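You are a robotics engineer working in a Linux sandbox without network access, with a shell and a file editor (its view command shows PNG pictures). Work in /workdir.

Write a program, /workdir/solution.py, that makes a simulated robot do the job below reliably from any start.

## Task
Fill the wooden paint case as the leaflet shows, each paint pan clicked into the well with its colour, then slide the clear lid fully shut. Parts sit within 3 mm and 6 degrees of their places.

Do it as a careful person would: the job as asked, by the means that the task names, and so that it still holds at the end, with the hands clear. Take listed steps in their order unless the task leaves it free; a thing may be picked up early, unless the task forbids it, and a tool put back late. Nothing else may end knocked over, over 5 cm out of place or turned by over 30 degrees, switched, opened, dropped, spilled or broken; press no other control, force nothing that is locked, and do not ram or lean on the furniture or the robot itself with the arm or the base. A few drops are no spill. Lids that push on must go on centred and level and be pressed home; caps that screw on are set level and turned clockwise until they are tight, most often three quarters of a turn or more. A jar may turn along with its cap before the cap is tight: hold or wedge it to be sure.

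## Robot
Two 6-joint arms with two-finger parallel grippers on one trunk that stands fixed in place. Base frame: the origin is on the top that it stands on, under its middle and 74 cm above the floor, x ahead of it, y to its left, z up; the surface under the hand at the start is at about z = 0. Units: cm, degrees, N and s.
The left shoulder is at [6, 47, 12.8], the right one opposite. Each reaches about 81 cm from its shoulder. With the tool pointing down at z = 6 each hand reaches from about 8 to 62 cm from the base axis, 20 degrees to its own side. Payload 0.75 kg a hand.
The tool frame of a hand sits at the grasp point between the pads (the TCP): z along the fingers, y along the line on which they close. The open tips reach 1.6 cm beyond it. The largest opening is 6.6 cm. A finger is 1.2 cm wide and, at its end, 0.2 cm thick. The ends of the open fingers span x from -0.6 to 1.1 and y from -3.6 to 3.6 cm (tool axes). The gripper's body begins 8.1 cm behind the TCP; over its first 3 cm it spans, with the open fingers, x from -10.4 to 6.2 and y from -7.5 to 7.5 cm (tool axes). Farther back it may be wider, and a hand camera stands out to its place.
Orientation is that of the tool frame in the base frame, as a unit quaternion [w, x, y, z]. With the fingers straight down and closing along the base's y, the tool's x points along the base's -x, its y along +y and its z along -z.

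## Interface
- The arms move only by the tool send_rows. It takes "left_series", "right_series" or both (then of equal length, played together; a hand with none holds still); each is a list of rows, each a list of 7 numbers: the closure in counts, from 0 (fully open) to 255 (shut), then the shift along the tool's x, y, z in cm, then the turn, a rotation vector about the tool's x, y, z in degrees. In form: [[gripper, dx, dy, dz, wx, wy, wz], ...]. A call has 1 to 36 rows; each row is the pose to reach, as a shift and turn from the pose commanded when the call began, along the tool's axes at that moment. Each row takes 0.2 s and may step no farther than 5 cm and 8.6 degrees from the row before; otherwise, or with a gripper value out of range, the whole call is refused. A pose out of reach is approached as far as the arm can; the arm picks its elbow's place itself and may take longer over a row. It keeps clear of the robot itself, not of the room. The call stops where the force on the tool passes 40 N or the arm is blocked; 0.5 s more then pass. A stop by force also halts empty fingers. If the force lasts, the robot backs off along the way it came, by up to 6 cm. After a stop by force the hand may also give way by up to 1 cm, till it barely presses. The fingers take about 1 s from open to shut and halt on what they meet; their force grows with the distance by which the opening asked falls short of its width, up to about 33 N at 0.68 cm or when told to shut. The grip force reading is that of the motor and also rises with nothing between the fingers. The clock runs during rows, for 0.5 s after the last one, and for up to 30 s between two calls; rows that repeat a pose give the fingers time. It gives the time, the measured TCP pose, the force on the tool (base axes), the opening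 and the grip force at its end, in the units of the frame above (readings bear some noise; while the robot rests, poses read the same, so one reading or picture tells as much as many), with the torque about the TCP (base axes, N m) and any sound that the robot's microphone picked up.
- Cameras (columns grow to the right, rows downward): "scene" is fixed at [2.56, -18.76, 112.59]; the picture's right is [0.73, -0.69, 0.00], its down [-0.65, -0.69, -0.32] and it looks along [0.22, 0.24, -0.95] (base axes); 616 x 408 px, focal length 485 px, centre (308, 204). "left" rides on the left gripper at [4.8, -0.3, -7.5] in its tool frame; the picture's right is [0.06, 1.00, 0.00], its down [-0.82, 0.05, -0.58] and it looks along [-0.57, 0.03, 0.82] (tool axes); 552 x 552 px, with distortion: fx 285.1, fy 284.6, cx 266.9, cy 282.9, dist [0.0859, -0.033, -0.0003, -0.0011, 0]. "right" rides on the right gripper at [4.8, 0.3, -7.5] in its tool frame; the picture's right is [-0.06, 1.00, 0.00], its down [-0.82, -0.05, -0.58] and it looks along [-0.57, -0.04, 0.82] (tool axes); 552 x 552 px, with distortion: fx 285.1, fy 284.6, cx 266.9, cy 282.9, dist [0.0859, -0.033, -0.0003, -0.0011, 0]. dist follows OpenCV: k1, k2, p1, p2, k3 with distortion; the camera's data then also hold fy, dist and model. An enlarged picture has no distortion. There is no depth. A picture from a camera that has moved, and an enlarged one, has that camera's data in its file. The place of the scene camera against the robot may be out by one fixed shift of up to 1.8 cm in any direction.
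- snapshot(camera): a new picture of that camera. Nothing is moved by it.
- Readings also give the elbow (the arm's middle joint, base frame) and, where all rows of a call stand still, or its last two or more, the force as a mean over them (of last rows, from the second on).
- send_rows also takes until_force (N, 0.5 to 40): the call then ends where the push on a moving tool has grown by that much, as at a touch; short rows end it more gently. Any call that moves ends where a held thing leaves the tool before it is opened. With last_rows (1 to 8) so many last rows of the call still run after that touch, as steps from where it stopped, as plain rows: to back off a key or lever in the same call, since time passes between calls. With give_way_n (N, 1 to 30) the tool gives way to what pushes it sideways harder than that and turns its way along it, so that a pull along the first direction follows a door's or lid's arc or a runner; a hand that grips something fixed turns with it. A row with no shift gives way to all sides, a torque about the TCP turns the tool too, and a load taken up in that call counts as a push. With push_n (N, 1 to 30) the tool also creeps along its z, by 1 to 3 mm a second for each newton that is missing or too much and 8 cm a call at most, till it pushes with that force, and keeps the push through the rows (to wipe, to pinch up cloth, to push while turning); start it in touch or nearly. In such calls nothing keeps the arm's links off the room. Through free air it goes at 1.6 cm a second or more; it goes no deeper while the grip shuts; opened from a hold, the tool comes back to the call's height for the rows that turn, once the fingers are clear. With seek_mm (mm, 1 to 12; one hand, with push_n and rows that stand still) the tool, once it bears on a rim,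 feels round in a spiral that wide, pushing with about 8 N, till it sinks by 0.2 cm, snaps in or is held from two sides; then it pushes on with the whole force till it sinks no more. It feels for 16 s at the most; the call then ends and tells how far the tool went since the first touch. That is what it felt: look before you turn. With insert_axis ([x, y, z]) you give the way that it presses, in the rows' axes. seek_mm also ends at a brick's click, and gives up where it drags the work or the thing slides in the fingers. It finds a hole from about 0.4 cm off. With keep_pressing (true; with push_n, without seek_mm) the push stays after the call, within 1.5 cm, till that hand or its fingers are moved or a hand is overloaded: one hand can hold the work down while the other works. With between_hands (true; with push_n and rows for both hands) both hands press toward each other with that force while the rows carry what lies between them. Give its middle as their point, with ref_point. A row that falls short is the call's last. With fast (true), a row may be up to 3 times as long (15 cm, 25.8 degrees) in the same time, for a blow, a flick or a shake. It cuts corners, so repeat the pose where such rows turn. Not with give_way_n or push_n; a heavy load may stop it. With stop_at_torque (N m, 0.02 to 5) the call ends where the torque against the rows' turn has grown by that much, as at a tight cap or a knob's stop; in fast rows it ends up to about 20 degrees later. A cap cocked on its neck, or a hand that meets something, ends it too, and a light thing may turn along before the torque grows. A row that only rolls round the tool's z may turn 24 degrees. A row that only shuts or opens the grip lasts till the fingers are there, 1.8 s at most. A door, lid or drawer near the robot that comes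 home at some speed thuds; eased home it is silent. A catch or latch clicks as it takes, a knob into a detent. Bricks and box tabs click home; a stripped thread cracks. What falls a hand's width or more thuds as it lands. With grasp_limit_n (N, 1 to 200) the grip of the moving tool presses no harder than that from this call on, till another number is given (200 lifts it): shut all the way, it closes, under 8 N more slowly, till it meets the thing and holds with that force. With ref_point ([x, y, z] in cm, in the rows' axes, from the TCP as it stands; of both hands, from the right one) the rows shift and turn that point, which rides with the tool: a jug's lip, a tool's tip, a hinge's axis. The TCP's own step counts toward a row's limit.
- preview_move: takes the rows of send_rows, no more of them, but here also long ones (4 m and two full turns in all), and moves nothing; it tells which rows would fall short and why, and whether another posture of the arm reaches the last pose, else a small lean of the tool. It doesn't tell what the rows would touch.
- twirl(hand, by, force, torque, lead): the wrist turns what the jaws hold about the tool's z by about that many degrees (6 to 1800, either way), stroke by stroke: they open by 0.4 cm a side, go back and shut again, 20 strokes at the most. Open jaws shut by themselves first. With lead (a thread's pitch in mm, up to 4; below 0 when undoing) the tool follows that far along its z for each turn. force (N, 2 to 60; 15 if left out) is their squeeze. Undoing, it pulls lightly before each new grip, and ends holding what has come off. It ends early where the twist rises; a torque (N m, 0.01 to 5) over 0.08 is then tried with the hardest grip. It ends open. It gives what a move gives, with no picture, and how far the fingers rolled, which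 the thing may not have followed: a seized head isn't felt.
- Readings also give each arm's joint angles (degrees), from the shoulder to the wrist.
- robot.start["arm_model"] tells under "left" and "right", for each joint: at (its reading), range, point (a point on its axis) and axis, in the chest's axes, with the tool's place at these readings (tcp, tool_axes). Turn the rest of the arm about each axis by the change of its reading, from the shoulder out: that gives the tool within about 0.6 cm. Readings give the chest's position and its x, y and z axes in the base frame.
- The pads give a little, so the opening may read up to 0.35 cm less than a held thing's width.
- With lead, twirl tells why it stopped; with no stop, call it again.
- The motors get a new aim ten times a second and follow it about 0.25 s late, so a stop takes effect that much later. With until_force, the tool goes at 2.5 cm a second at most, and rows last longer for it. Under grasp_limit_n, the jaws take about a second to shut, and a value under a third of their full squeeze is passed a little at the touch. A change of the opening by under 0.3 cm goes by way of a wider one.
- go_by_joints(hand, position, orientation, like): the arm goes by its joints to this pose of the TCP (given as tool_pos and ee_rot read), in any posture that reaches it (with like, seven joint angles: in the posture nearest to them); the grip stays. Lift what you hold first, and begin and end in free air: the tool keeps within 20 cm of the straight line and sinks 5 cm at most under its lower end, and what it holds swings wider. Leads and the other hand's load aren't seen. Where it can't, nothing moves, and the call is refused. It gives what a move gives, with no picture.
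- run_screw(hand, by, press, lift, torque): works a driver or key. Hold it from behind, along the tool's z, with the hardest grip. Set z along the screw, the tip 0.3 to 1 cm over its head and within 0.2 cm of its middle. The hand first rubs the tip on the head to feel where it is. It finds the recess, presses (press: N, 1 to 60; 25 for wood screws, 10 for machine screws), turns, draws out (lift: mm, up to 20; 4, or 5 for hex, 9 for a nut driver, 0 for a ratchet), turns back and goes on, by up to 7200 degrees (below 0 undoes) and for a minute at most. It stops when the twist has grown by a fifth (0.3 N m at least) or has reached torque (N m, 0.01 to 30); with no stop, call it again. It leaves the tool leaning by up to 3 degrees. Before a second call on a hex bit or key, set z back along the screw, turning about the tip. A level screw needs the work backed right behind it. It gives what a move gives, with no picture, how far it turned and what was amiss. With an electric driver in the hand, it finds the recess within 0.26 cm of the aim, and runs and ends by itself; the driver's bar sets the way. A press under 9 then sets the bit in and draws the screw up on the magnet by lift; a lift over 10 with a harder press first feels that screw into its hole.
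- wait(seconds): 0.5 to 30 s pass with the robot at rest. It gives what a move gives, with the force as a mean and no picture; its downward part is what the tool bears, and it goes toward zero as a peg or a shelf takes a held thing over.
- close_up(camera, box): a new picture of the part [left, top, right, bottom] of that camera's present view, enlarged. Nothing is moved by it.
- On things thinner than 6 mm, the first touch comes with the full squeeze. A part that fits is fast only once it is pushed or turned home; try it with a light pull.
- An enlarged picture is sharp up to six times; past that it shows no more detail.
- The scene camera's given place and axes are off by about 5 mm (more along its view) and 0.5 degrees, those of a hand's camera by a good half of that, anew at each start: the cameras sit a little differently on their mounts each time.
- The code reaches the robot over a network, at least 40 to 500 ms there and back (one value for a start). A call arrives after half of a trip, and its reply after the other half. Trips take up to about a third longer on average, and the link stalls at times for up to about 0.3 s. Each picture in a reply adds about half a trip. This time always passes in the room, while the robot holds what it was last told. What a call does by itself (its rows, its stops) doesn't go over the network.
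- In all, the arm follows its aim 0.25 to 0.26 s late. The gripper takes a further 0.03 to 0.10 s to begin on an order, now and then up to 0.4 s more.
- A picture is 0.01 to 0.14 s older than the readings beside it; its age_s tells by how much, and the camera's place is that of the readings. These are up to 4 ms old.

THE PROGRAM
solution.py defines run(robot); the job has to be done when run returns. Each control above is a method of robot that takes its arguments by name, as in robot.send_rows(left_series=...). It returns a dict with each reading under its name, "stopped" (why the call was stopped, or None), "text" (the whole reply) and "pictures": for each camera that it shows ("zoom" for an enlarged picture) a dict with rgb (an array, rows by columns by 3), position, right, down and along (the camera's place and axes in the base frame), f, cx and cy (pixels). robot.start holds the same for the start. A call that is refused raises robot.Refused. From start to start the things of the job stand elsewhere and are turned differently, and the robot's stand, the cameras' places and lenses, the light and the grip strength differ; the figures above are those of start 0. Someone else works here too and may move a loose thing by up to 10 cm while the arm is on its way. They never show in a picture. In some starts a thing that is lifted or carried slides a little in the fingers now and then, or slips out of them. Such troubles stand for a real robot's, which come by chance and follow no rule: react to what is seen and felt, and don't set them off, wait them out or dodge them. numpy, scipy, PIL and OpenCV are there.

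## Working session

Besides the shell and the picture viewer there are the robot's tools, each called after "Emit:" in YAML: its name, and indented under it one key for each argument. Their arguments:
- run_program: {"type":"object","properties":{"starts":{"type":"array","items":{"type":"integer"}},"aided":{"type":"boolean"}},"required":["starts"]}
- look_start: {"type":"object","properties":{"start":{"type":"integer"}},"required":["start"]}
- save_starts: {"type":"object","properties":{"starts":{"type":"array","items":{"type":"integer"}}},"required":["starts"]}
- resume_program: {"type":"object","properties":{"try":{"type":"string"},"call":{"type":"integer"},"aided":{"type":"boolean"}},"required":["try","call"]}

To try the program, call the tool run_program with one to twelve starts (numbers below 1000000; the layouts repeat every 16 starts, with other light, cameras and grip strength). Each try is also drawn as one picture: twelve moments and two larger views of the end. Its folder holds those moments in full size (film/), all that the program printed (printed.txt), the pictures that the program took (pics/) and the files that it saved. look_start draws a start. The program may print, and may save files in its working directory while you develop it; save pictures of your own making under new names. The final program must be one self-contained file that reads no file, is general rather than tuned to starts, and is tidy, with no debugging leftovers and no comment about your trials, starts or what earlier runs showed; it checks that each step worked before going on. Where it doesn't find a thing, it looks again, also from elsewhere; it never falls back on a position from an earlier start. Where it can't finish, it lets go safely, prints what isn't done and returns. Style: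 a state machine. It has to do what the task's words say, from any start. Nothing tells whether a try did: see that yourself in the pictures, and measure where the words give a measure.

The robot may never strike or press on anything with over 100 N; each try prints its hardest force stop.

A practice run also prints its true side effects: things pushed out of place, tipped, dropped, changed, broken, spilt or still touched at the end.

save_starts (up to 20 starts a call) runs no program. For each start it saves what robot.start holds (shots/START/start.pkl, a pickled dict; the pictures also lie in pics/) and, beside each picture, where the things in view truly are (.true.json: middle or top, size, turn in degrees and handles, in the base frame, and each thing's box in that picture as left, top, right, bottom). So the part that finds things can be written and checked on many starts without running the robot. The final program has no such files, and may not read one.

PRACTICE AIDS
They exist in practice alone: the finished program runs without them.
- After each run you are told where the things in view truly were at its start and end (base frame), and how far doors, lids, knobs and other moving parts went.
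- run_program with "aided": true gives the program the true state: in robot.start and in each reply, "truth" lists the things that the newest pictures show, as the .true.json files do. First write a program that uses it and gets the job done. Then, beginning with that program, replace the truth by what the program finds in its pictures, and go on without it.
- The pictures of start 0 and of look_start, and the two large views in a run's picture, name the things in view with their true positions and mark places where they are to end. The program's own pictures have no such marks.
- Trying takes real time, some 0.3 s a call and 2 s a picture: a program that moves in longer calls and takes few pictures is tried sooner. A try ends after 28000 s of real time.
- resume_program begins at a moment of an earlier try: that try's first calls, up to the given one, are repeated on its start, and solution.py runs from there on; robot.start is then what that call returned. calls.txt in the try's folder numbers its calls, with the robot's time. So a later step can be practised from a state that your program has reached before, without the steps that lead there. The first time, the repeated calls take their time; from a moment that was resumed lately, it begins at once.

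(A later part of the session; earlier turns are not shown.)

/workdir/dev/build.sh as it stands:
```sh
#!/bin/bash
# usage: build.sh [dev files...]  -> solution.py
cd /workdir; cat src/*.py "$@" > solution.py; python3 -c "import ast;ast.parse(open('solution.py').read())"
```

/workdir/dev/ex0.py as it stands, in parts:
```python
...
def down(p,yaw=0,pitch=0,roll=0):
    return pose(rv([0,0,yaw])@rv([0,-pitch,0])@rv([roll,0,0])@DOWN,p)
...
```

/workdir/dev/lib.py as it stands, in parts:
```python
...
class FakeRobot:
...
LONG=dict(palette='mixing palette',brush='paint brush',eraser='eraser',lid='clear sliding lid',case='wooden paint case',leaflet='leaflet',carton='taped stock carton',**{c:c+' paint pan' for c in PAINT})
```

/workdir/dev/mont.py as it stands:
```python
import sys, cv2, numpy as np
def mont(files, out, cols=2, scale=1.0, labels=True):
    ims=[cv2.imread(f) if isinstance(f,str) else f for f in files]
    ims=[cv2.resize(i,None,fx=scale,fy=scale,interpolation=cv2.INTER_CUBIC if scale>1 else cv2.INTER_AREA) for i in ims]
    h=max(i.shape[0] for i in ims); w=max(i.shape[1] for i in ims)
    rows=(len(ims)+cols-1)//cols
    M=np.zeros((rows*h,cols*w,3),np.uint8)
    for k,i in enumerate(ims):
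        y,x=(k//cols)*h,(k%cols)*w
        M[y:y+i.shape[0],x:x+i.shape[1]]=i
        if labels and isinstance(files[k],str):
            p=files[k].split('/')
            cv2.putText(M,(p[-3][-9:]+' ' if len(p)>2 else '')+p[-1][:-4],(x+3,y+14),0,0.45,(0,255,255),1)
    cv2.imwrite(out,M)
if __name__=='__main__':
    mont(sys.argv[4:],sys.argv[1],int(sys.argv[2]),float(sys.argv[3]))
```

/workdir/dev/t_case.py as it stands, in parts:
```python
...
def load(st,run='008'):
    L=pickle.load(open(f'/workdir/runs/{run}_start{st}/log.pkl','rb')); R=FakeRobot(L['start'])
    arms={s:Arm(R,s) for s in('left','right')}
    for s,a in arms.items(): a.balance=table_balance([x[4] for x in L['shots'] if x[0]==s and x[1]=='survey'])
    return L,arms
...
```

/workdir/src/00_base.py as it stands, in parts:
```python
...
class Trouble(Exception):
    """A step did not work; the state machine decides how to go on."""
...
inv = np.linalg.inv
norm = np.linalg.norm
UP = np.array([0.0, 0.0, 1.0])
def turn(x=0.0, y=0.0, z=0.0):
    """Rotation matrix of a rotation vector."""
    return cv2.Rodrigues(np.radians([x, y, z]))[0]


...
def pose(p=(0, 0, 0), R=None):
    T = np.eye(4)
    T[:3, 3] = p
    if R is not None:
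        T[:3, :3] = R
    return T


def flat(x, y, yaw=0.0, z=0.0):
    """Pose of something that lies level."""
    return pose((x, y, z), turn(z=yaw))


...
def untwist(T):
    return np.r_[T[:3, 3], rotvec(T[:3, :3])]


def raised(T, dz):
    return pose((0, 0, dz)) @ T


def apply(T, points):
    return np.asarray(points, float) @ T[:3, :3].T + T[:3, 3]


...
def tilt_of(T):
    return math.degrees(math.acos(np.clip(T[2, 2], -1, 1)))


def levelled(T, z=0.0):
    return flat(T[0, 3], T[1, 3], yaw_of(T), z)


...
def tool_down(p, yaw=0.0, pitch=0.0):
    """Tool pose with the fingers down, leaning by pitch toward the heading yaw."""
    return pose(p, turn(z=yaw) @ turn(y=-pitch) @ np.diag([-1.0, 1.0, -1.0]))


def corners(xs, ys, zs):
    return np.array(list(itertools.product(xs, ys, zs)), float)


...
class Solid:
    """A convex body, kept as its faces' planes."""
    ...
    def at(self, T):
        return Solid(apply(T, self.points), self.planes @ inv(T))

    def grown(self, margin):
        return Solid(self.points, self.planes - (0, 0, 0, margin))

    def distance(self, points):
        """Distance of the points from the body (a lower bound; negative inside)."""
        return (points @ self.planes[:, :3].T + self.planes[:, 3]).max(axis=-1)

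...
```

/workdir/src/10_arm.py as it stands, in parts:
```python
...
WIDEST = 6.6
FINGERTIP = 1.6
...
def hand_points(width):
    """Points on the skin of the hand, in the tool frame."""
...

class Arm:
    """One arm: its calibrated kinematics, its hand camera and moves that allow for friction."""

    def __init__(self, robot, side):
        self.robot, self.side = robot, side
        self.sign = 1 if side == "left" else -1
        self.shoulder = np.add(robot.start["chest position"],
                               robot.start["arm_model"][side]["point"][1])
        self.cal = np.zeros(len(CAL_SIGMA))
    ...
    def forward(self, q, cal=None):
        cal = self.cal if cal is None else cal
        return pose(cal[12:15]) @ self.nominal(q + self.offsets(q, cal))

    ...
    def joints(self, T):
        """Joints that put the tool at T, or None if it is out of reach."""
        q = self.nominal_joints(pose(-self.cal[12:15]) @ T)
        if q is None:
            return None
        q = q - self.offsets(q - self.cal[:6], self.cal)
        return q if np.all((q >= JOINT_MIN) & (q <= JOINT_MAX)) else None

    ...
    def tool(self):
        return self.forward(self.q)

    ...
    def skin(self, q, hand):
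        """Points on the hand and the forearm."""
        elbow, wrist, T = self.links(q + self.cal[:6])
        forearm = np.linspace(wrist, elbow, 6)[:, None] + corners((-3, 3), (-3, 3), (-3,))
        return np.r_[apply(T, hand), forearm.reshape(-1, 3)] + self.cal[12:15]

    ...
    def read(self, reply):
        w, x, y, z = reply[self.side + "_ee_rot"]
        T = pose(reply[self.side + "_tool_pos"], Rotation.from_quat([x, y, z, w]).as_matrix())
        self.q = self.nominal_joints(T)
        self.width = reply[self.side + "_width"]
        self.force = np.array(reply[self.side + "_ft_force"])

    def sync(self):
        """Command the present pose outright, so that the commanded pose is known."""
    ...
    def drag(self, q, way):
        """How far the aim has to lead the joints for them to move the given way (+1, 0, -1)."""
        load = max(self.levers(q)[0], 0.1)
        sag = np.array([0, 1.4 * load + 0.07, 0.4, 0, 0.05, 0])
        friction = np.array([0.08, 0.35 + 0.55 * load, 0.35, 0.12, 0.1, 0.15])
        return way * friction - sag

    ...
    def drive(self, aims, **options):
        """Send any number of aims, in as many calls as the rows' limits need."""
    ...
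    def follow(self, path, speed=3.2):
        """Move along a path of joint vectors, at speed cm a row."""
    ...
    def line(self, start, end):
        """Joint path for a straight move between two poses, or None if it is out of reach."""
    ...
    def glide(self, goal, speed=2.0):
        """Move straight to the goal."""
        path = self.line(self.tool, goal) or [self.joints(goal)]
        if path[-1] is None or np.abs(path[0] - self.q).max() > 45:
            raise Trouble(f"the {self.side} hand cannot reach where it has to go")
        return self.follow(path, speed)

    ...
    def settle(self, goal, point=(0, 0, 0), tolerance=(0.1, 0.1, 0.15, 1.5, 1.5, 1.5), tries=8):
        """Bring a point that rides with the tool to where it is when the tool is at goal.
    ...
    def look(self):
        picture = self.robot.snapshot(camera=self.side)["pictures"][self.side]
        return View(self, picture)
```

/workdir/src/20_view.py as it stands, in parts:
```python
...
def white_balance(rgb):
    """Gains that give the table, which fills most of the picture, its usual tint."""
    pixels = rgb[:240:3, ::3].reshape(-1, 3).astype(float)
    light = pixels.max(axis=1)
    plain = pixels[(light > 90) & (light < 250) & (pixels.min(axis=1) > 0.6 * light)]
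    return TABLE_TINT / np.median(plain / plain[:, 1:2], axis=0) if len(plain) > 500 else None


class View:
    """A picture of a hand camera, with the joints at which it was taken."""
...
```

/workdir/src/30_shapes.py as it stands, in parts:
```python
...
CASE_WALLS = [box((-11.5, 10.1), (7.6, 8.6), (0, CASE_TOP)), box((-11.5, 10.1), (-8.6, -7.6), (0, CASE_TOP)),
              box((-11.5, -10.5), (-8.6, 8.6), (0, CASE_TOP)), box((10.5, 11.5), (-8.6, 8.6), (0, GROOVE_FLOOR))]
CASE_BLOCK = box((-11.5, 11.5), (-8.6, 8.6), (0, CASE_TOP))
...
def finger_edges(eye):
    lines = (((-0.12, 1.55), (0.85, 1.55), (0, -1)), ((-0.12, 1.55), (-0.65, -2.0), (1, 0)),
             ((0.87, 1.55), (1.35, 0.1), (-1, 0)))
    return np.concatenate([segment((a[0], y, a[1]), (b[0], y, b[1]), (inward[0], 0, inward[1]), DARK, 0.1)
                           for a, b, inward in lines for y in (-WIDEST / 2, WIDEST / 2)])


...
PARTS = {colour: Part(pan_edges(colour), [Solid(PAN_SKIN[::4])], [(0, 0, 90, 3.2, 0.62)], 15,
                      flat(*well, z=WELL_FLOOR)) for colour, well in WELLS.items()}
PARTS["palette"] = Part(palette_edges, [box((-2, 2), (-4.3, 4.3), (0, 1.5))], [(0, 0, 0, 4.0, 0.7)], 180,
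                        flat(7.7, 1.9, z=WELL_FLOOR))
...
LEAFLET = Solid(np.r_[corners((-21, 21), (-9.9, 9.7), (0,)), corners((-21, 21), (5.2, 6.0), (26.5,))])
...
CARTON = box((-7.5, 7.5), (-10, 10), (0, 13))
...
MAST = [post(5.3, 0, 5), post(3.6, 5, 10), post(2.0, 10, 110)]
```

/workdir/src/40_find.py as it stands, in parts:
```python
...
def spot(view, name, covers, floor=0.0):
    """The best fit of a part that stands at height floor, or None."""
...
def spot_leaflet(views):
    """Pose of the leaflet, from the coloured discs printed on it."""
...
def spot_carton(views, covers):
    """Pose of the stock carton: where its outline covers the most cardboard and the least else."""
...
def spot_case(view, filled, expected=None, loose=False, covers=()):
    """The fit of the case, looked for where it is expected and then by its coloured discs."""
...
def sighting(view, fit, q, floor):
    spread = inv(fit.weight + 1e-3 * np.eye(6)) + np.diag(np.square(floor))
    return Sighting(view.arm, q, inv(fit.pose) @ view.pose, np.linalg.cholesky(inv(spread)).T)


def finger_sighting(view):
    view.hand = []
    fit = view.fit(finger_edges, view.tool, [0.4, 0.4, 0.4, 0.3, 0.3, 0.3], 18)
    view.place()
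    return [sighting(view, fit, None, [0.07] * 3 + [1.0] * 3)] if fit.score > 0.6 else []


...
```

```bash
cd /workdir && python3 - <<'EOF'
s=open('src/30_shapes.py').read()
s=s.replace('''    lines = (((-0.12, 1.55), (0.85, 1.55), (0, -1)), ((-0.12, 1.55), (-0.65, -2.0), (1, 0)),
             ((0.87, 1.55), (1.35, 0.1), (-1, 0)))''','''    lines = (((-0.15, 1.65), (0.82, 1.65), (0, -1)), ((-0.15, 1.65), (-0.68, -1.9), (1, 0)),
             ((0.84, 1.65), (1.32, 0.2), (-1, 0)))''')
open('src/30_shapes.py','w').write(s)
EOF
cat > src/50_plan.py <<'EOF'


# ---------------------------------------------------------------------------------------------
# Planning
# ---------------------------------------------------------------------------------------------

PAD = np.array([0.2, 0.0, 1.15])
HOVER = 5.0

# hold: pose of the part in the tool frame.  source and target: its poses before and after.
Plan = namedtuple("Plan", "cost arm hold width opening source target")


def hold_for(grip, flip, pitch):
    """Pose of a part in the tool frame when it is held by the given grip."""
    x, y, closing, _, tips = grip
    lean = math.radians(pitch)
    height = tips + 0.7 * abs(math.sin(lean)) + (FINGERTIP - PAD[2]) * math.cos(lean)
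    return inv(tool_down((x, y, height), closing - 90 + flip, pitch) @ pose(-PAD))


def load_points(solids, hold):
    """Points on the edges of a held part, in the tool frame."""
    points = []
    for solid in solids:
        low, high = solid.points.min(axis=0), solid.points.max(axis=0)
        axes = [np.linspace(a, b, 2 + int((b - a) / 2.5)) for a, b in zip(low, high)]
        points.append(corners(*axes))
    return apply(hold, np.concatenate(points))


class Scene:
    """What is known of the table, and the planning of moves in it."""

    def __init__(self, arms):
        self.arms = arms
        self.case = None
        self.fixtures = list(MAST)
        self.loose = {}
        self.filled = []

    def covers(self):
        return self.fixtures + [CASE_BLOCK.at(self.case)]

    def obstacles(self, arm, without=()):
        solids = [solid.grown(1.0) for solid in self.fixtures]
        solids += [HAND_BLOCK.at(other.tool) for other in self.arms if other is not arm]
        if self.case is not None and "case" not in without:
            solids += [solid.at(self.case) for solid in CASE_WALLS]
            places = {name: self.case @ PARTS[name].seat for name in self.filled}
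            for name, T in {**self.loose, **places}.items():
                if name not in without:
                    solids += [solid.at(T) for solid in PARTS[name].solids]
        return solids

    @staticmethod
    def room(arm, q, hand, solids):
        points = arm.skin(q, hand)
        return min(solid.distance(points).min() for solid in solids)

    def stance_cost(self, arm, T, hand, solids, least=0.12, rises=(0, 1.5, HOVER)):
        """How awkward it is to come down on the tool pose T; infinite if it cannot be done."""
        path = [arm.joints(raised(T, rise)) for rise in rises]
        if any(q is None for q in path) or np.abs(path[0] - path[-1]).max() > 60:
            return math.inf
        room = min(self.room(arm, q, hand, solids) for q in path)
        if room < least:
            return math.inf
        elbow, roll, bend = path[-1][2], abs(path[0][5]), min(q[4] for q in path)
        return (4 * max(0, 0.9 - room) + max(0, 55 - elbow) / 12 + max(0, 35 - bend) / 8
                + roll / 300 + max(0, roll - 152) / 4)

    def best_stance(self, arm, hold, places, width, solids):
        hand, back = hand_points(width), inv(hold)
        return min(((self.stance_cost(arm, T @ back, hand, solids), T) for T in places),
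                   key=lambda option: option[0])

    def plan(self, name, source, target, arms=None):
        """The best way for one arm to take a part from source to target, or None."""
        part, best = PARTS[name], None
        spins = [flat(0, 0, spin) for spin in range(0, 360, part.period)]
        flips = (0, 180) if part.period == 360 else (0,)
        for arm in arms or self.arms:
            solids = self.obstacles(arm, [name])
            for pitch, grip, flip in itertools.product((0, 12, -12, 24, -24, 35, -35), part.grips, flips):
                hold, width = hold_for(grip, flip, pitch), grip[3]
                cost = abs(pitch) / 12 + 0.1 * (pitch < 0) + 0.3 * part.grips.index(grip)
                if best and cost >= best.cost:
                    continue
                placing, end = self.best_stance(arm, hold, [target @ s for s in spins], width + 0.5, solids)
                for slack, extra in ((2.0, 0), (1.0, 1)) if placing < math.inf else ():
                    picking, start = self.best_stance(arm, hold, [source @ s for s in spins],
                                                      width + slack, solids)
                    if cost + placing + picking + extra < (best.cost if best else math.inf):
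                        best = Plan(cost + placing + picking + extra, arm, hold, width, width + slack,
                                    start, end)
        return best

    def route(self, arm, goal, hand, solids, hold=None):
        """A clear joint path to the goal: up and in if need be, across, and out and down."""
        start, end = arm.tool, arm.joints(goal)
        if end is None:
            raise Trouble(f"the {arm.side} hand cannot reach where it has to go")

        def via(T, height, radius):
            out = T[:2, 3] - arm.shoulder[:2]
            return pose((*(out * min(0, radius / norm(out) - 1)), max(0, height - T[2, 3]))) @ T

        def across(A, B):
            first, last = arm.joints(A), arm.joints(B)
            if first is None or last is None:
                return None
            path = []
            for share in np.linspace(0, 1, 2 + int(np.abs(last - first).max() / 3))[1:]:
                q = first + share * (last - first)
                T = arm.forward(q)
                T[2, 3] = A[2, 3] + share * (B[2, 3] - A[2, 3])
                if hold is not None and 0 < share < 1:
                    up = (T @ hold)[:3, 2]
                    T[:3, :3] = turn(*np.degrees(np.cross(up, UP))) @ T[:3, :3]
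                mended = arm.joints(T)
                path.append(mended if mended is not None and np.abs(mended - q).max() < 30 else q)
            return path

        near = [self.room(arm, q, hand, solids) - 0.15 for q in (arm.q, end)]
        options = itertools.product((0, 8, 10, 13, 18, 24, 30), (99, 50, 43, 36, 28))
        for height, radius in sorted(options, key=lambda o: o[0] + 0.4 * (55 - min(o[1], 55))):
            A, B = via(start, height, radius), via(goal, height, radius)
            legs = [arm.line(start, A), across(A, B), arm.line(B, goal)]
            if all(legs) and all(self.room(arm, q, hand, solids) > min(1.5, margin)
                                 for leg, margin in zip(legs, (near[0], 1.5, near[1])) for q in leg):
                return legs[0] + legs[1] + legs[2]
        raise Trouble(f"there is no clear way for the {arm.side} hand")
EOF
python3 - <<'EOF'
s=open('/workdir/src/10_arm.py').read()
s=s.replace('''class Arm:''','''HAND_BLOCK = Solid(hand_points(WIDEST))


class Arm:''')
open('/workdir/src/10_arm.py','w').write(s)
EOF
cat > dev/t_plan.py <<'EOF'
exec(open('/workdir/dev/lib.py').read())
import json
def layout(s):
    T={}
    for f in glob.glob(f'/workdir/shots/{s}/**/*.true.json',recursive=True):
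        d=json.load(open(f)); d=d if isinstance(d,list) else d.get('things',d)
        for t in d: T[t['name']]=flat(*t['centre'][:2],t['yaw'])
    st=pickle.load(open(f'/workdir/shots/{s}/start.pkl','rb')); arms=[Arm(FakeRobot(st),x) for x in('left','right')]
    for a in arms: a.q=a.joints(tool_down((26,47*a.sign,26)))
    sc=Scene(arms); sc.case=T[LONG['case']]; sc.fixtures.append(LEAFLET.at(T.get('leaflet',flat(61,21,-90))))
    sc.fixtures.append(CARTON.at(T.get(LONG['carton'],flat(T['leaflet'][0,3]+2.5 if 'leaflet' in T else 63,-45,-88))@flat(0,0,90)))
    sc.loose={n:T[LONG[n]] for n in PARTS if LONG[n] in T}; return sc
if __name__=='__main__':
  for s in range(16):
    sc=layout(s); out=[]; t0=time.time()
    for n in PARTS:
        if n in sc.loose:
            G=sc.case@PARTS[n].seat
            p=sc.plan(n,sc.loose[n],G)
            if p:
                pitch=tilt_of(p.hold@pose(R=turn(x=180))); out.append(f'{n[:3]} {p.arm.side[0]}{pitch:.0f} {p.cost:.1f}')
                a=p.arm; q0=a.q; sol=sc.obstacles(a)
                try:
                    path=sc.route(a,raised(p.source@inv(p.hold),HOVER),hand_points(p.opening),sol); a.q=path[-1]
                    path=sc.route(a,raised(p.target@inv(p.hold),4.3),np.r_[hand_points(p.width),load_points(PARTS[n].solids,p.hold)],sc.obstacles(a,[n]),p.hold)
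                    out[-1]+=' z%.0f'%max(a.forward(q)[2,3] for q in path)
                except Trouble as e: out[-1]+=' ROUTE'
                a.q=q0
            else: out.append(n[:3]+' NONE')
            del sc.loose[n]
        sc.filled.append(n)
    print(s,' | '.join(out),round(time.time()-t0,1))
EOF
python3 dev/t_plan.py
```

```text
0 red l0 0.1 z8 | ora l0 0.3 z8 | yel NONE | gre l0 0.1 z8 | blu l0 0.0 z8 | pur l0 0.3 z8 | pal NONE | era l12 3.4 z8 | bru l0 0.2 z8 | lid NONE 1.2
1 red l0 0.7 z8 | ora l0 0.3 z8 | yel l12 1.8 z8 | gre l12 1.4 z8 | blu r0 1.0 z8 | pur l0 0.4 z8 | pal NONE | era r0 2.5 z8 | bru r0 0.7 z8 | lid r24 4.2 z10 1.7
2 red l0 0.2 z8 | yel l0 1.9 z8 | gre l0 0.1 z8 | blu l0 0.1 z8 | pur l0 0.3 z8 | pal NONE | era NONE | bru l0 0.5 z8 | lid NONE 1.0
3 red l0 0.8 z8 | ora l0 0.4 z8 | gre l0 0.1 z8 | blu l12 1.4 z8 | pur l0 0.3 z8 | pal NONE | era r0 1.6 z8 | bru l0 0.2 z8 | lid r0 2.0 z10 1.3
4 red l12 1.3 z10 | ora l0 0.4 z8 | yel l0 1.9 z8 | gre l0 0.1 z8 | blu l0 0.0 z8 | pur l0 0.3 z8 | pal NONE | era r0 1.7 z8 | bru r12 2.3 z8 | lid r0 1.8 z10 1.5
5 red l12 1.3 z10 | ora l0 0.4 z8 | yel l0 1.9 z8 | gre l0 0.2 z8 | pur l0 0.3 z8 | pal NONE | era r0 1.6 z8 | bru l0 2.8 z8 | lid r0 2.0 z10 1.2
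6 red l12 1.1 z10 | ora l0 0.5 z8 | yel l0 1.9 z8 | gre l0 0.1 z8 | blu l0 0.0 z8 | pur l0 0.4 z8 | pal NONE | era r0 1.5 z8 | bru l24 3.6 z8 | lid r0 1.7 z10 1.3
7 red l0 0.2 z8 | ora l0 0.8 z8 | yel l0 2.1 z10 | gre l0 0.1 z8 | blu r12 1.2 z10 | pur l0 0.3 z8 | pal NONE | era r0 1.6 z8 | bru r24 4.7 z8 | lid r0 1.7 z10 2.0
8 red l0 1.3 z8 | ora l0 0.4 z8 | yel l0 1.9 z8 | gre l0 0.3 z8 | blu l0 0.1 z8 | pur l0 0.3 z8 | pal NONE | era r0 1.8 z8 | bru l12 2.7 z8 | lid r0 2.0 z10 1.5
9 red l12 1.4 z8 | ora l12 1.1 z8 | yel l0 1.9 z8 | gre l0 0.7 z8 | blu l0 0.0 z8 | pur l0 0.4 z8 | pal NONE | era r0 1.5 z8 | bru l0 0.5 z8 | lid r0 1.9 z10 1.5
10 red l12 2.0 z8 | ora l12 1.1 z8 | yel l0 1.9 z8 | gre l12 1.0 z8 | blu l0 0.0 z8 | pur l0 0.3 z8 | pal NONE | era r0 1.5 z8 | bru l0 0.3 z8 | lid r0 1.7 z10 1.7
11 red l12 1.3 z8 | ora l0 1.2 z8 | yel l0 1.9 z8 | gre l0 0.1 z8 | blu l0 0.0 z8 | pur l0 0.3 z8 | pal NONE | bru l0 0.5 z8 | lid r0 1.8 z10 1.5
12 red l12 1.2 z8 | ora l0 0.4 z8 | yel l0 1.9 z8 | gre l0 0.1 z8 | blu l12 2.4 z10 | pur l0 0.3 z8 | pal NONE | era r0 1.6 z8 | bru r12 6.4 z8 | lid r12 2.7 z10 1.8
13 red l0 0.1 z8 | ora l0 0.3 z8 | yel l12 1.8 z8 | gre l0 0.0 z8 | pur l12 1.3 z8 | pal NONE | era NONE | bru l0 0.6 z8 | lid r35 6.1 z10 1.2
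14 red l35 3.4 z8 | ora r12 1.3 z8 | yel l12 2.5 z8 | gre l24 2.6 z8 | blu l12 1.3 z8 | pur l0 0.9 z8 | pal NONE | era r0 1.8 z8 | bru r0 0.2 z8 | lid r12 2.6 z10 2.7
15 red l12 1.1 z8 | ora l0 0.4 z8 | yel l0 1.9 z8 | gre l0 0.0 z8 | blu l0 0.1 z8 | pur l0 0.3 z8 | pal NONE | era l24 5.4 z8 | bru l0 0.2 z8 | lid r0 1.7 z10 1.7
```

```bash
cd /workdir && python3 - <<'EOF'
s=open('src/30_shapes.py').read()
s=s.replace("[(0, 0, 0, 4.0, 0.7)], 180","[(0, 0, 90, 0.3, 0.6)], 180")
open('src/30_shapes.py','w').write(s)
EOF
cat > src/60_job.py <<'EOF'


# ---------------------------------------------------------------------------------------------
# The job
# ---------------------------------------------------------------------------------------------

# Where the hands look from: distance and bearing (toward the middle) from the shoulder, height,
# pitch and roll.
OVERVIEW = [(40, 50, 30, 8, 0), (40, 18, 30, 5, 0), (22, 25, 25, 0, 0), (22, 75, 25, 0, 0), (36, 82, 28, 0, 0)]
FURTHER_VIEWS = [(r, bearing, z, pitch, roll) for r, z, pitch, roll in
                 ((34, 22, 0, 90), (46, 20, 12, 0), (34, 22, 0, -90), (24, 16, -10, 0))
                 for bearing in (95, 65, 35, 5)]
# Views of the case for the calibration: distance short of it, height, pitch and roll.
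CASE_VIEWS = [(0, 13, 0, -140), (0, 13, 0, -65), (2, 11, 25, 0), (0, 11, 0, 0), (0, 13, 0, 70),
              (0, 15, 0, 140), (8, 19, 0, 0)]
IN_HAND = [0.3, 0.3, 0.2, 3, 3, 3]


class Job:
    """The state machine.  Each state is a method that gives the next state."""

    def __init__(self, robot):
        self.arms = [Arm(robot, side) for side in ("left", "right")]
        self.scene = Scene(self.arms)
        self.views = []
        self.name = self.plan = self.arm = self.hold = None

    # Moving and looking

    def travel(self, arm, goal, hold=None, without=()):
        """Go to a pose by a clear way, with the part in hand if there is a hold."""
        hand = hand_points(arm.width)
        if hold is not None:
            hand = np.r_[hand, load_points(PARTS[self.name].solids, hold)]
        path = self.scene.route(arm, goal, hand, self.scene.obstacles(arm, without), hold)
        if not arm.follow(path, 3.4 if hold is None else 2.4):
            raise Trouble(f"the {arm.side} arm was stopped on its way")

    def use(self, arm):
        """Make this the working arm, with the other one out of its way."""
        if self.arm not in (None, arm):
            self.park(self.arm)
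        self.arm = arm

    def park(self, arm):
        self.travel(arm, tool_down(arm.shoulder * (1, 1, 0) + (22, 0, 24)))

    def look_from(self, arm, radius, bearing, height, pitch, roll):
        """A view from a place given by distance and bearing from the shoulder, if the arm gets there."""
        heading = -arm.sign * bearing
        place = arm.shoulder * (1, 1, 0) + turn(z=heading) @ (radius, 0, height)
        self.use(arm)
        try:
            self.travel(arm, tool_down(place, heading, pitch) @ flat(0, 0, roll))
        except Trouble:
            log('no view', arm.side, radius, bearing, height, pitch, roll)  #dev
            return None
        return arm.look()

    def see_case(self, view, covers=()):
        """The case as this view shows it, or None.  Keeps the scene up to date."""
        fit = spot_case(view, self.scene.filled, self.scene.case, covers=covers)
        log('case', fit and (untwist(inv(self.scene.case) @ fit.pose), round(fit.score, 2), fit.count))  #dev
        if fit:
            self.scene.case = levelled(fit.pose)
        return fit and fit.pose

    def see_held(self, view):
        """Measure how the part sits in the fingers."""
        fit = view.fit(PARTS[self.name].edges, view.tool @ self.hold, IN_HAND, 12)
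        log('held', untwist(inv(view.tool @ self.hold) @ fit.pose), round(fit.score, 2), fit.count)  #dev
        if fit.score < 0.55:
            raise Trouble(f"the {self.name} is not in the fingers as it was")
        self.hold = inv(view.tool) @ fit.pose
        return [solid.at(fit.pose) for solid in PARTS[self.name].solids]

    # States

    def find_case(self):
        for arm in self.arms:
            arm.sync()
            arm.grip(WIDEST)
        for arm in self.arms:
            self.use(arm)
            self.park(arm)
            rgb = arm.robot.snapshot(camera=arm.side)["pictures"][arm.side]["rgb"]
            arm.balance = white_balance(rgb)
        self.arm = None
        for place in OVERVIEW + FURTHER_VIEWS:
            for arm in self.arms:
                view = self.look_from(arm, *place)
                fit = view and spot_case(view, (), loose=True)
                if fit:
                    self.scene.case = levelled(fit.pose)
                    return self.calibrate
        raise Trouble("the case is not to be seen")

    def calibrate(self):
        sightings = []
        for arm in sorted(self.arms, key=lambda arm: arm is not self.arm):
            out = self.scene.case[:3, 3] - arm.shoulder
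            distance, bearing = norm(out[:2]), -arm.sign * arm.heading(self.scene.case[:3, 3])
            views = []
            for short, height, pitch, roll in CASE_VIEWS:
                radius = min(distance - short, 60)
                lean = max(pitch, 1.6 * (radius - 50) + height - 12, 2 * (distance - radius - 10))
                views.append(self.look_from(arm, radius, bearing, height, min(lean, 35), roll))
            views += [self.look_from(arm, *place) for place in OVERVIEW]
            for view in filter(None, views):
                fit = spot_case(view, (), loose=True)
                if fit:
                    sightings.append(sighting(view, fit, view.q, [0.015] * 3 + [0.08] * 3))
                self.views.append(view)
            for view in self.views[-2:]:
                sightings += finger_sighting(view)
            log(arm.side, 'sightings', len(sightings))  #dev
        self.scene.case = calibrate(self.arms, sightings, self.scene.case)
        for view in self.views:
            view.place()
        log('case', untwist(self.scene.case), *(arm.cal for arm in self.arms))  #dev
        return self.survey

    def survey(self):
        scene = self.scene
        leaflet = spot_leaflet(self.views)
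        if leaflet is not None:
            scene.fixtures.append(LEAFLET.at(leaflet))
        carton = spot_carton(self.views, scene.covers())
        if carton is not None:
            scene.fixtures.append(CARTON.at(carton).grown(0.7))
        log('leaflet', leaflet is not None and untwist(leaflet), 'carton', carton is not None and untwist(carton))  #dev
        high = [view for view in self.views if view.eye[2] > 25]
        for name in PARTS:
            fits = list(filter(None, (spot(view, name, scene.covers()) for view in high)))
            if fits:
                scene.loose[name] = levelled(max(fits, key=lambda fit: fit.count * fit.score ** 2).pose)
            log(name, len(fits), fits and untwist(scene.loose[name])[[0, 1, 5]])  #dev
        self.views = []
        return self.choose

    def choose(self):
        todo = [name for name in PARTS if name not in self.scene.filled]
        if not todo:
            return None
        self.name = todo[0]
        return self.approach

    def approach(self):
        scene, name = self.scene, self.name
        self.plan = plan = scene.plan(name, scene.loose[name], scene.case @ PARTS[name].seat)
        if plan is None:
            raise Trouble(f"no hand can take the {name} to its place")
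        self.use(plan.arm)
        arm, self.hold = plan.arm, plan.hold
        log('plan', name, arm.side, round(plan.cost, 2), untwist(plan.source @ inv(plan.hold))[:3], 'pitch', 180 - tilt_of(plan.hold))  #dev
        arm.closure = round(255 * max(0, 1 - plan.opening / WIDEST))
        self.travel(arm, raised(plan.source @ inv(plan.hold), HOVER))
        return self.grasp

    def grasp(self):
        arm, name, plan = self.arm, self.name, self.plan
        view = arm.look()
        fit = view.fit(PARTS[name].edges, plan.source, LEVEL, 14)
        log('part', untwist(inv(plan.source) @ fit.pose), round(fit.score, 2), fit.count)  #dev
        if fit.score < 0.6:
            raise Trouble(f"the {name} is not where it was")
        goal = levelled(fit.pose, fit.pose[2, 3]) @ inv(plan.hold)
        arm.glide(raised(goal, 1.8), 1.5)
        arm.settle(raised(goal, 1.8), PAD, (0.2, 0.2, 0.5, 2, 2, 2))
        arm.glide(raised(goal, 0.15), 0.7)
        arm.settle(goal, PAD, (0.15, 0.15, 0.08, 2, 2, 2))
        arm.grip(0)
        self.hold = inv(arm.tool) @ fit.pose
        self.hold[1, 3] = plan.hold[1, 3]
        log('grasped', untwist(inv(goal) @ arm.tool), arm.width)  #dev
        del self.scene.loose[name]
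        arm.glide(raised(arm.tool, 2.5), 1.5)
        return self.carry

    def carry(self):
        arm = self.arm
        self.travel(arm, raised(self.plan.target @ inv(self.hold), 4.3), self.hold)
        self.spin = inv(self.scene.case @ PARTS[self.name].seat) @ self.plan.target
        return self.insert
EOF
cat > dev/spy.py <<'EOF'


import pickle, time, traceback
np.set_printoptions(suppress=True,linewidth=220,precision=2)
NOW=[0,0]
def log(*a): print('%.0f/%d'%tuple(NOW),*a)
class Spy:
    def __init__(s,robot): s.r=robot; s.start=robot.start; s.Refused=robot.Refused; s.truth={}; s.note(robot.start); s.last=robot.start
    def note(s,r):
        for t in r.get('truth',[]) or []: s.truth[t['name']]=t
    def __getattr__(s,n):
        def f(**kw):
            r=getattr(s.r,n)(**kw); s.note(r); NOW[1]+=1
            if 'time_s' in r: NOW[0]=r['time_s']; s.last=r
            extra=[l[:200] for l in r['text'].split('\n') if l and not l.startswith(('time_s','left_','right_','chest','left joints allow','right joints allow','stops so far','taken')) and 'times; it has' not in l]
            if extra: log('   >>',extra)
            return r
        return f
SHOTS=[]
_view_init=View.__init__
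def _init(self,arm,picture):
    _view_init(self,arm,picture); SHOTS.append(dict(side=arm.side,q=arm.q.copy(),width=arm.width,picture=picture,call=NOW[1],cal=arm.cal.copy(),balance=arm.balance,mount=arm.mount,shoulder=arm.shoulder))
View.__init__=_init
def dump(**kw): pickle.dump(dict(shots=SHOTS,**kw),open('log.pkl','wb'))
EOF
cat > dev/ex2.py <<'EOF'
def err(job,goal):
    return untwist(inv(goal)@job.arm.tool@job.hold)
class Ex(Job):
    def insert(self):
        arm,name=self.arm,self.name; seat=PARTS[name].seat@self.spin
        for rise in (1.3,0.85):
            view=arm.look(); covers=self.see_held(view); case=self.see_case(view,covers)
            if case is None: raise Trouble('no case')
            goal=case@seat; T=raised(goal,rise)@inv(self.hold)
            arm.glide(T,1.0); log('glided',err(self,goal))
            n=NOW[1]; ok=arm.settle(T,self.hold[:3,3],(0.1,0.1,0.3,1.5,1.5,1.5) if rise>1 else (0.04,0.04,0.15,1.2,1.2,0.7),10); log('settled',ok,NOW[1]-n,err(self,goal))
        f0=arm.force.copy(); r=norm(arm.tool[:2,3]-arm.shoulder[:2]); aim=arm.aim.copy(); aim[1]=max(aim[1],(arm.q+arm.drag(arm.q,np.ones(6)*.7))[1])
        for k,d in enumerate((0.3,0.6,0.9,1.2,1.8,2.4,3.2,4.0,5.0)):
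            a=aim.copy(); a[1]+=np.degrees(d/r); arm.heard=''; arm.drive([a]); log(' down',d,err(self,goal),arm.force-f0,arm.q-arm.aim)
            if 'click' in arm.heard.lower(): break
        view=arm.look(); 
        try: covers=self.see_held(view); case=self.see_case(view,covers); log('seen',untwist(inv(case@seat)@view.tool@self.hold))
        except Exception as e: log(e)
        arm.drive([arm.q+arm.drag(arm.q,np.zeros(6))]); arm.grip(self.plan.width+0.6); arm.glide(raised(arm.tool,5),1.5)
        view=arm.look(); case=self.see_case(view); f=view.fit(PARTS[name].edges,case@seat,[.3,.3,.3,5,5,3],8); log('final',untwist(inv(case@seat)@f.pose),f.score)
        self.scene.filled.append(name)
        return self.choose
    def choose(self):
        if not self.todo: return None
        self.name=self.todo.pop(0); return self.approach
def run(robot):
    robot=Spy(robot); job=Ex(robot); job.todo=['red','orange','green','palette','eraser','brush']; state=job.find_case
    while state:
        log('STATE',state.__name__)
        try: state=state()
        except Trouble as t:
            log('TROUBLE',t); job.arm.grip(min(6.6,job.arm.width+.6)); job.arm.glide(raised(job.arm.tool,4)); state=job.choose
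        except Exception: traceback.print_exc(); break
    dump()
EOF
dev/build.sh dev/spy.py dev/ex2.py
```

```text
(no output)
```

Emit:
run_program:
  starts: [4]

```text
start 4: the program ran to its end; ended at 246 s after 175 calls; force stops 2, the hardest at 40 N; side effects: none; picture: runs/009_start4/film.png
truly, at the start (base frame, cm): wooden paint case middle [34.0, 4.0, 2.2], turned -90.0 degrees; mixing palette middle [19.7, -28.6, 0.8], turned -32.0 degrees; paint brush middle [38.6, -13.4, 0.6], turned -165.0 degrees; eraser middle [25.1, -12.7, 0.8], turned 171.0 degrees; clear sliding lid middle [38.3, -38.9, 1.1], turned 113.0 degrees; yellow paint pan middle [22.0, 20.3, 0.8], turned -151.0 degrees; orange paint pan middle [30.6, 29.0, 0.8], turned 108.0 degrees; red paint pan middle [21.9, -3.7, 0.8], turned -70.0 degrees; purple paint pan middle [17.7, 4.7, 0.8], turned -128.0 degrees; blue paint pan middle [41.9, 26.1, 0.8], turned 13.0 degrees; green paint pan middle [34.3, 21.9, 0.8], turned -78.0 degrees; leaflet middle [61.1, 4.0, 13.3], turned -90.0 degrees
truly, at the end (base frame, cm): wooden paint case middle [34.0, 4.0, 2.2], turned -90.0 degrees; mixing palette middle [35.9, -3.7, 2.5], turned 90.0 degrees; paint brush middle [29.2, 6.7, 2.5], turned -90.0 degrees; eraser middle [29.3, -3.6, 2.7], turned -89.0 degrees; clear sliding lid middle [38.3, -38.9, 1.1], turned 113.0 degrees; yellow paint pan middle [22.0, 20.3, 0.8], turned -151.0 degrees; orange paint pan middle [38.4, 6.3, 2.6], turned 142.0 degrees; red paint pan middle [38.4, 1.3, 2.6], turned -73.0 degrees; purple paint pan middle [17.7, 4.7, 0.8], turned -128.0 degrees; blue paint pan middle [41.9, 26.1, 0.8], turned 13.0 degrees; green paint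 pan middle [40.9, 18.3, 0.8], turned -79.0 degrees; leaflet middle [61.1, 4.0, 13.3], turned -90.0 degrees
0.01  0.    0.23  0.13  0.  ] 1.0 42
174/127 case (array([-0.04, -0.01, -0.03, -0.17, -0.07, -0.02]), np.float64(0.95), 173)
174/127 seen [-0.04 -0.02  0.03  1.4   1.27 -0.58]
178/131 case (array([-0.01,  0.03, -0.01, -0.14, -0.13,  0.01]), np.float64(0.84), 323)
178/131 final [-0.06 -0.04  0.08 -0.26  1.74 -0.  ] 1.0
178/131 STATE choose
178/131 STATE approach
178/131 plan green left 0.09 [34.94 21.61  2.22] pitch 0.0
180/132 STATE grasp
180/133 part [-0.  0.  0.  0.  0.  0.] 0.0 0
180/133 TROUBLE the green is not where it was
183/135 STATE choose
183/135 STATE approach
185/136 plan palette right 0.4 [ 20.26 -28.81   2.2 ] pitch 0.0
188/137 STATE grasp
188/138 part [-0.05  0.16 -0.09 -0.03 -0.09  0.19] 0.79 128
193/142 grasped [ 0.01 -0.06  0.08  0.66  0.05 -0.51] 0.22
194/143 STATE carry
200/144 STATE insert
200/145 held [ 0.06 -0.   -0.02 -0.29 -1.29  0.46] 0.89 63
200/145 case (array([-0.04, -0.02,  0.01,  0.  ,  0.12,  0.13]), np.float64(0.79), 98)
202/146 glided [-0.08 -0.04  1.35  0.22 -0.   -0.12]
202/146 settled True 0 [-0.08 -0.04  1.35  0.22 -0.   -0.12]
202/147 held [ 0.   -0.    0.01 -0.   -0.19 -0.01] 0.83 59
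202/147 case None
202/147 TROUBLE no case
205/149 STATE choose
205/149 STATE approach
205/149 plan eraser right 1.79 [ 25.72 -12.85   2.22] pitch 0.0
208/150 STATE grasp
208/151 part [ 0.02  0.12 -0.1  -0.01  0.01 -0.9 ] 1.0 73
213/155 grasped [ 0.02 -0.14  0.29  0.66  0.37 -0.21] 1.87
214/156 STATE carry
220/157 STATE insert
220/158 held [-0.07 -0.   -0.21 -0.45  2.22  0.06] 1.0 43
220/158 case (array([ 0.03,  0.01,  0.05, -0.  , -0.23, -0.08]), np.float64(0.79), 171)
222/159 glided [ 0.02 -0.07  1.3   0.2   0.15 -0.02]
222/159 settled True 0 [ 0.02 -0.07  1.3   0.2   0.15 -0.02]
222/160 held [-0.   -0.01  0.   -0.31  0.44 -0.06] 1.0 44
222/160 case None
222/160 TROUBLE no case
225/162 STATE choose
225/162 STATE approach
225/162 plan brush right 2.51 [ 39.1  -13.44   2.  ] pitch 12.0
228/163 STATE grasp
228/164 part [ 0.18 -0.   -0.01 -0.    0.04  0.06] 0.89 107
233/168 grasped [ 0.3   0.19  0.11 -0.35  0.77 -0.13] 1.11
234/169 STATE carry
241/170 STATE insert
241/171 held [-0.11 -0.    0.25  0.08 -1.87  0.31] 0.89 79
241/171 case (array([ 0.01,  0.01,  0.03,  0.32, -0.04,  0.05]), np.float64(0.97), 103)
243/172 glided [ 0.03  0.07  1.14 -0.2  -0.32 -0.03]
243/172 settled True 0 [ 0.03  0.07  1.14 -0.2  -0.32 -0.03]
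243/173 held [ 0.42 -0.    0.06  0.43  0.88  0.11] 0.78 69
243/173 case None
243/173 TROUBLE no case
246/175 STATE choose
```

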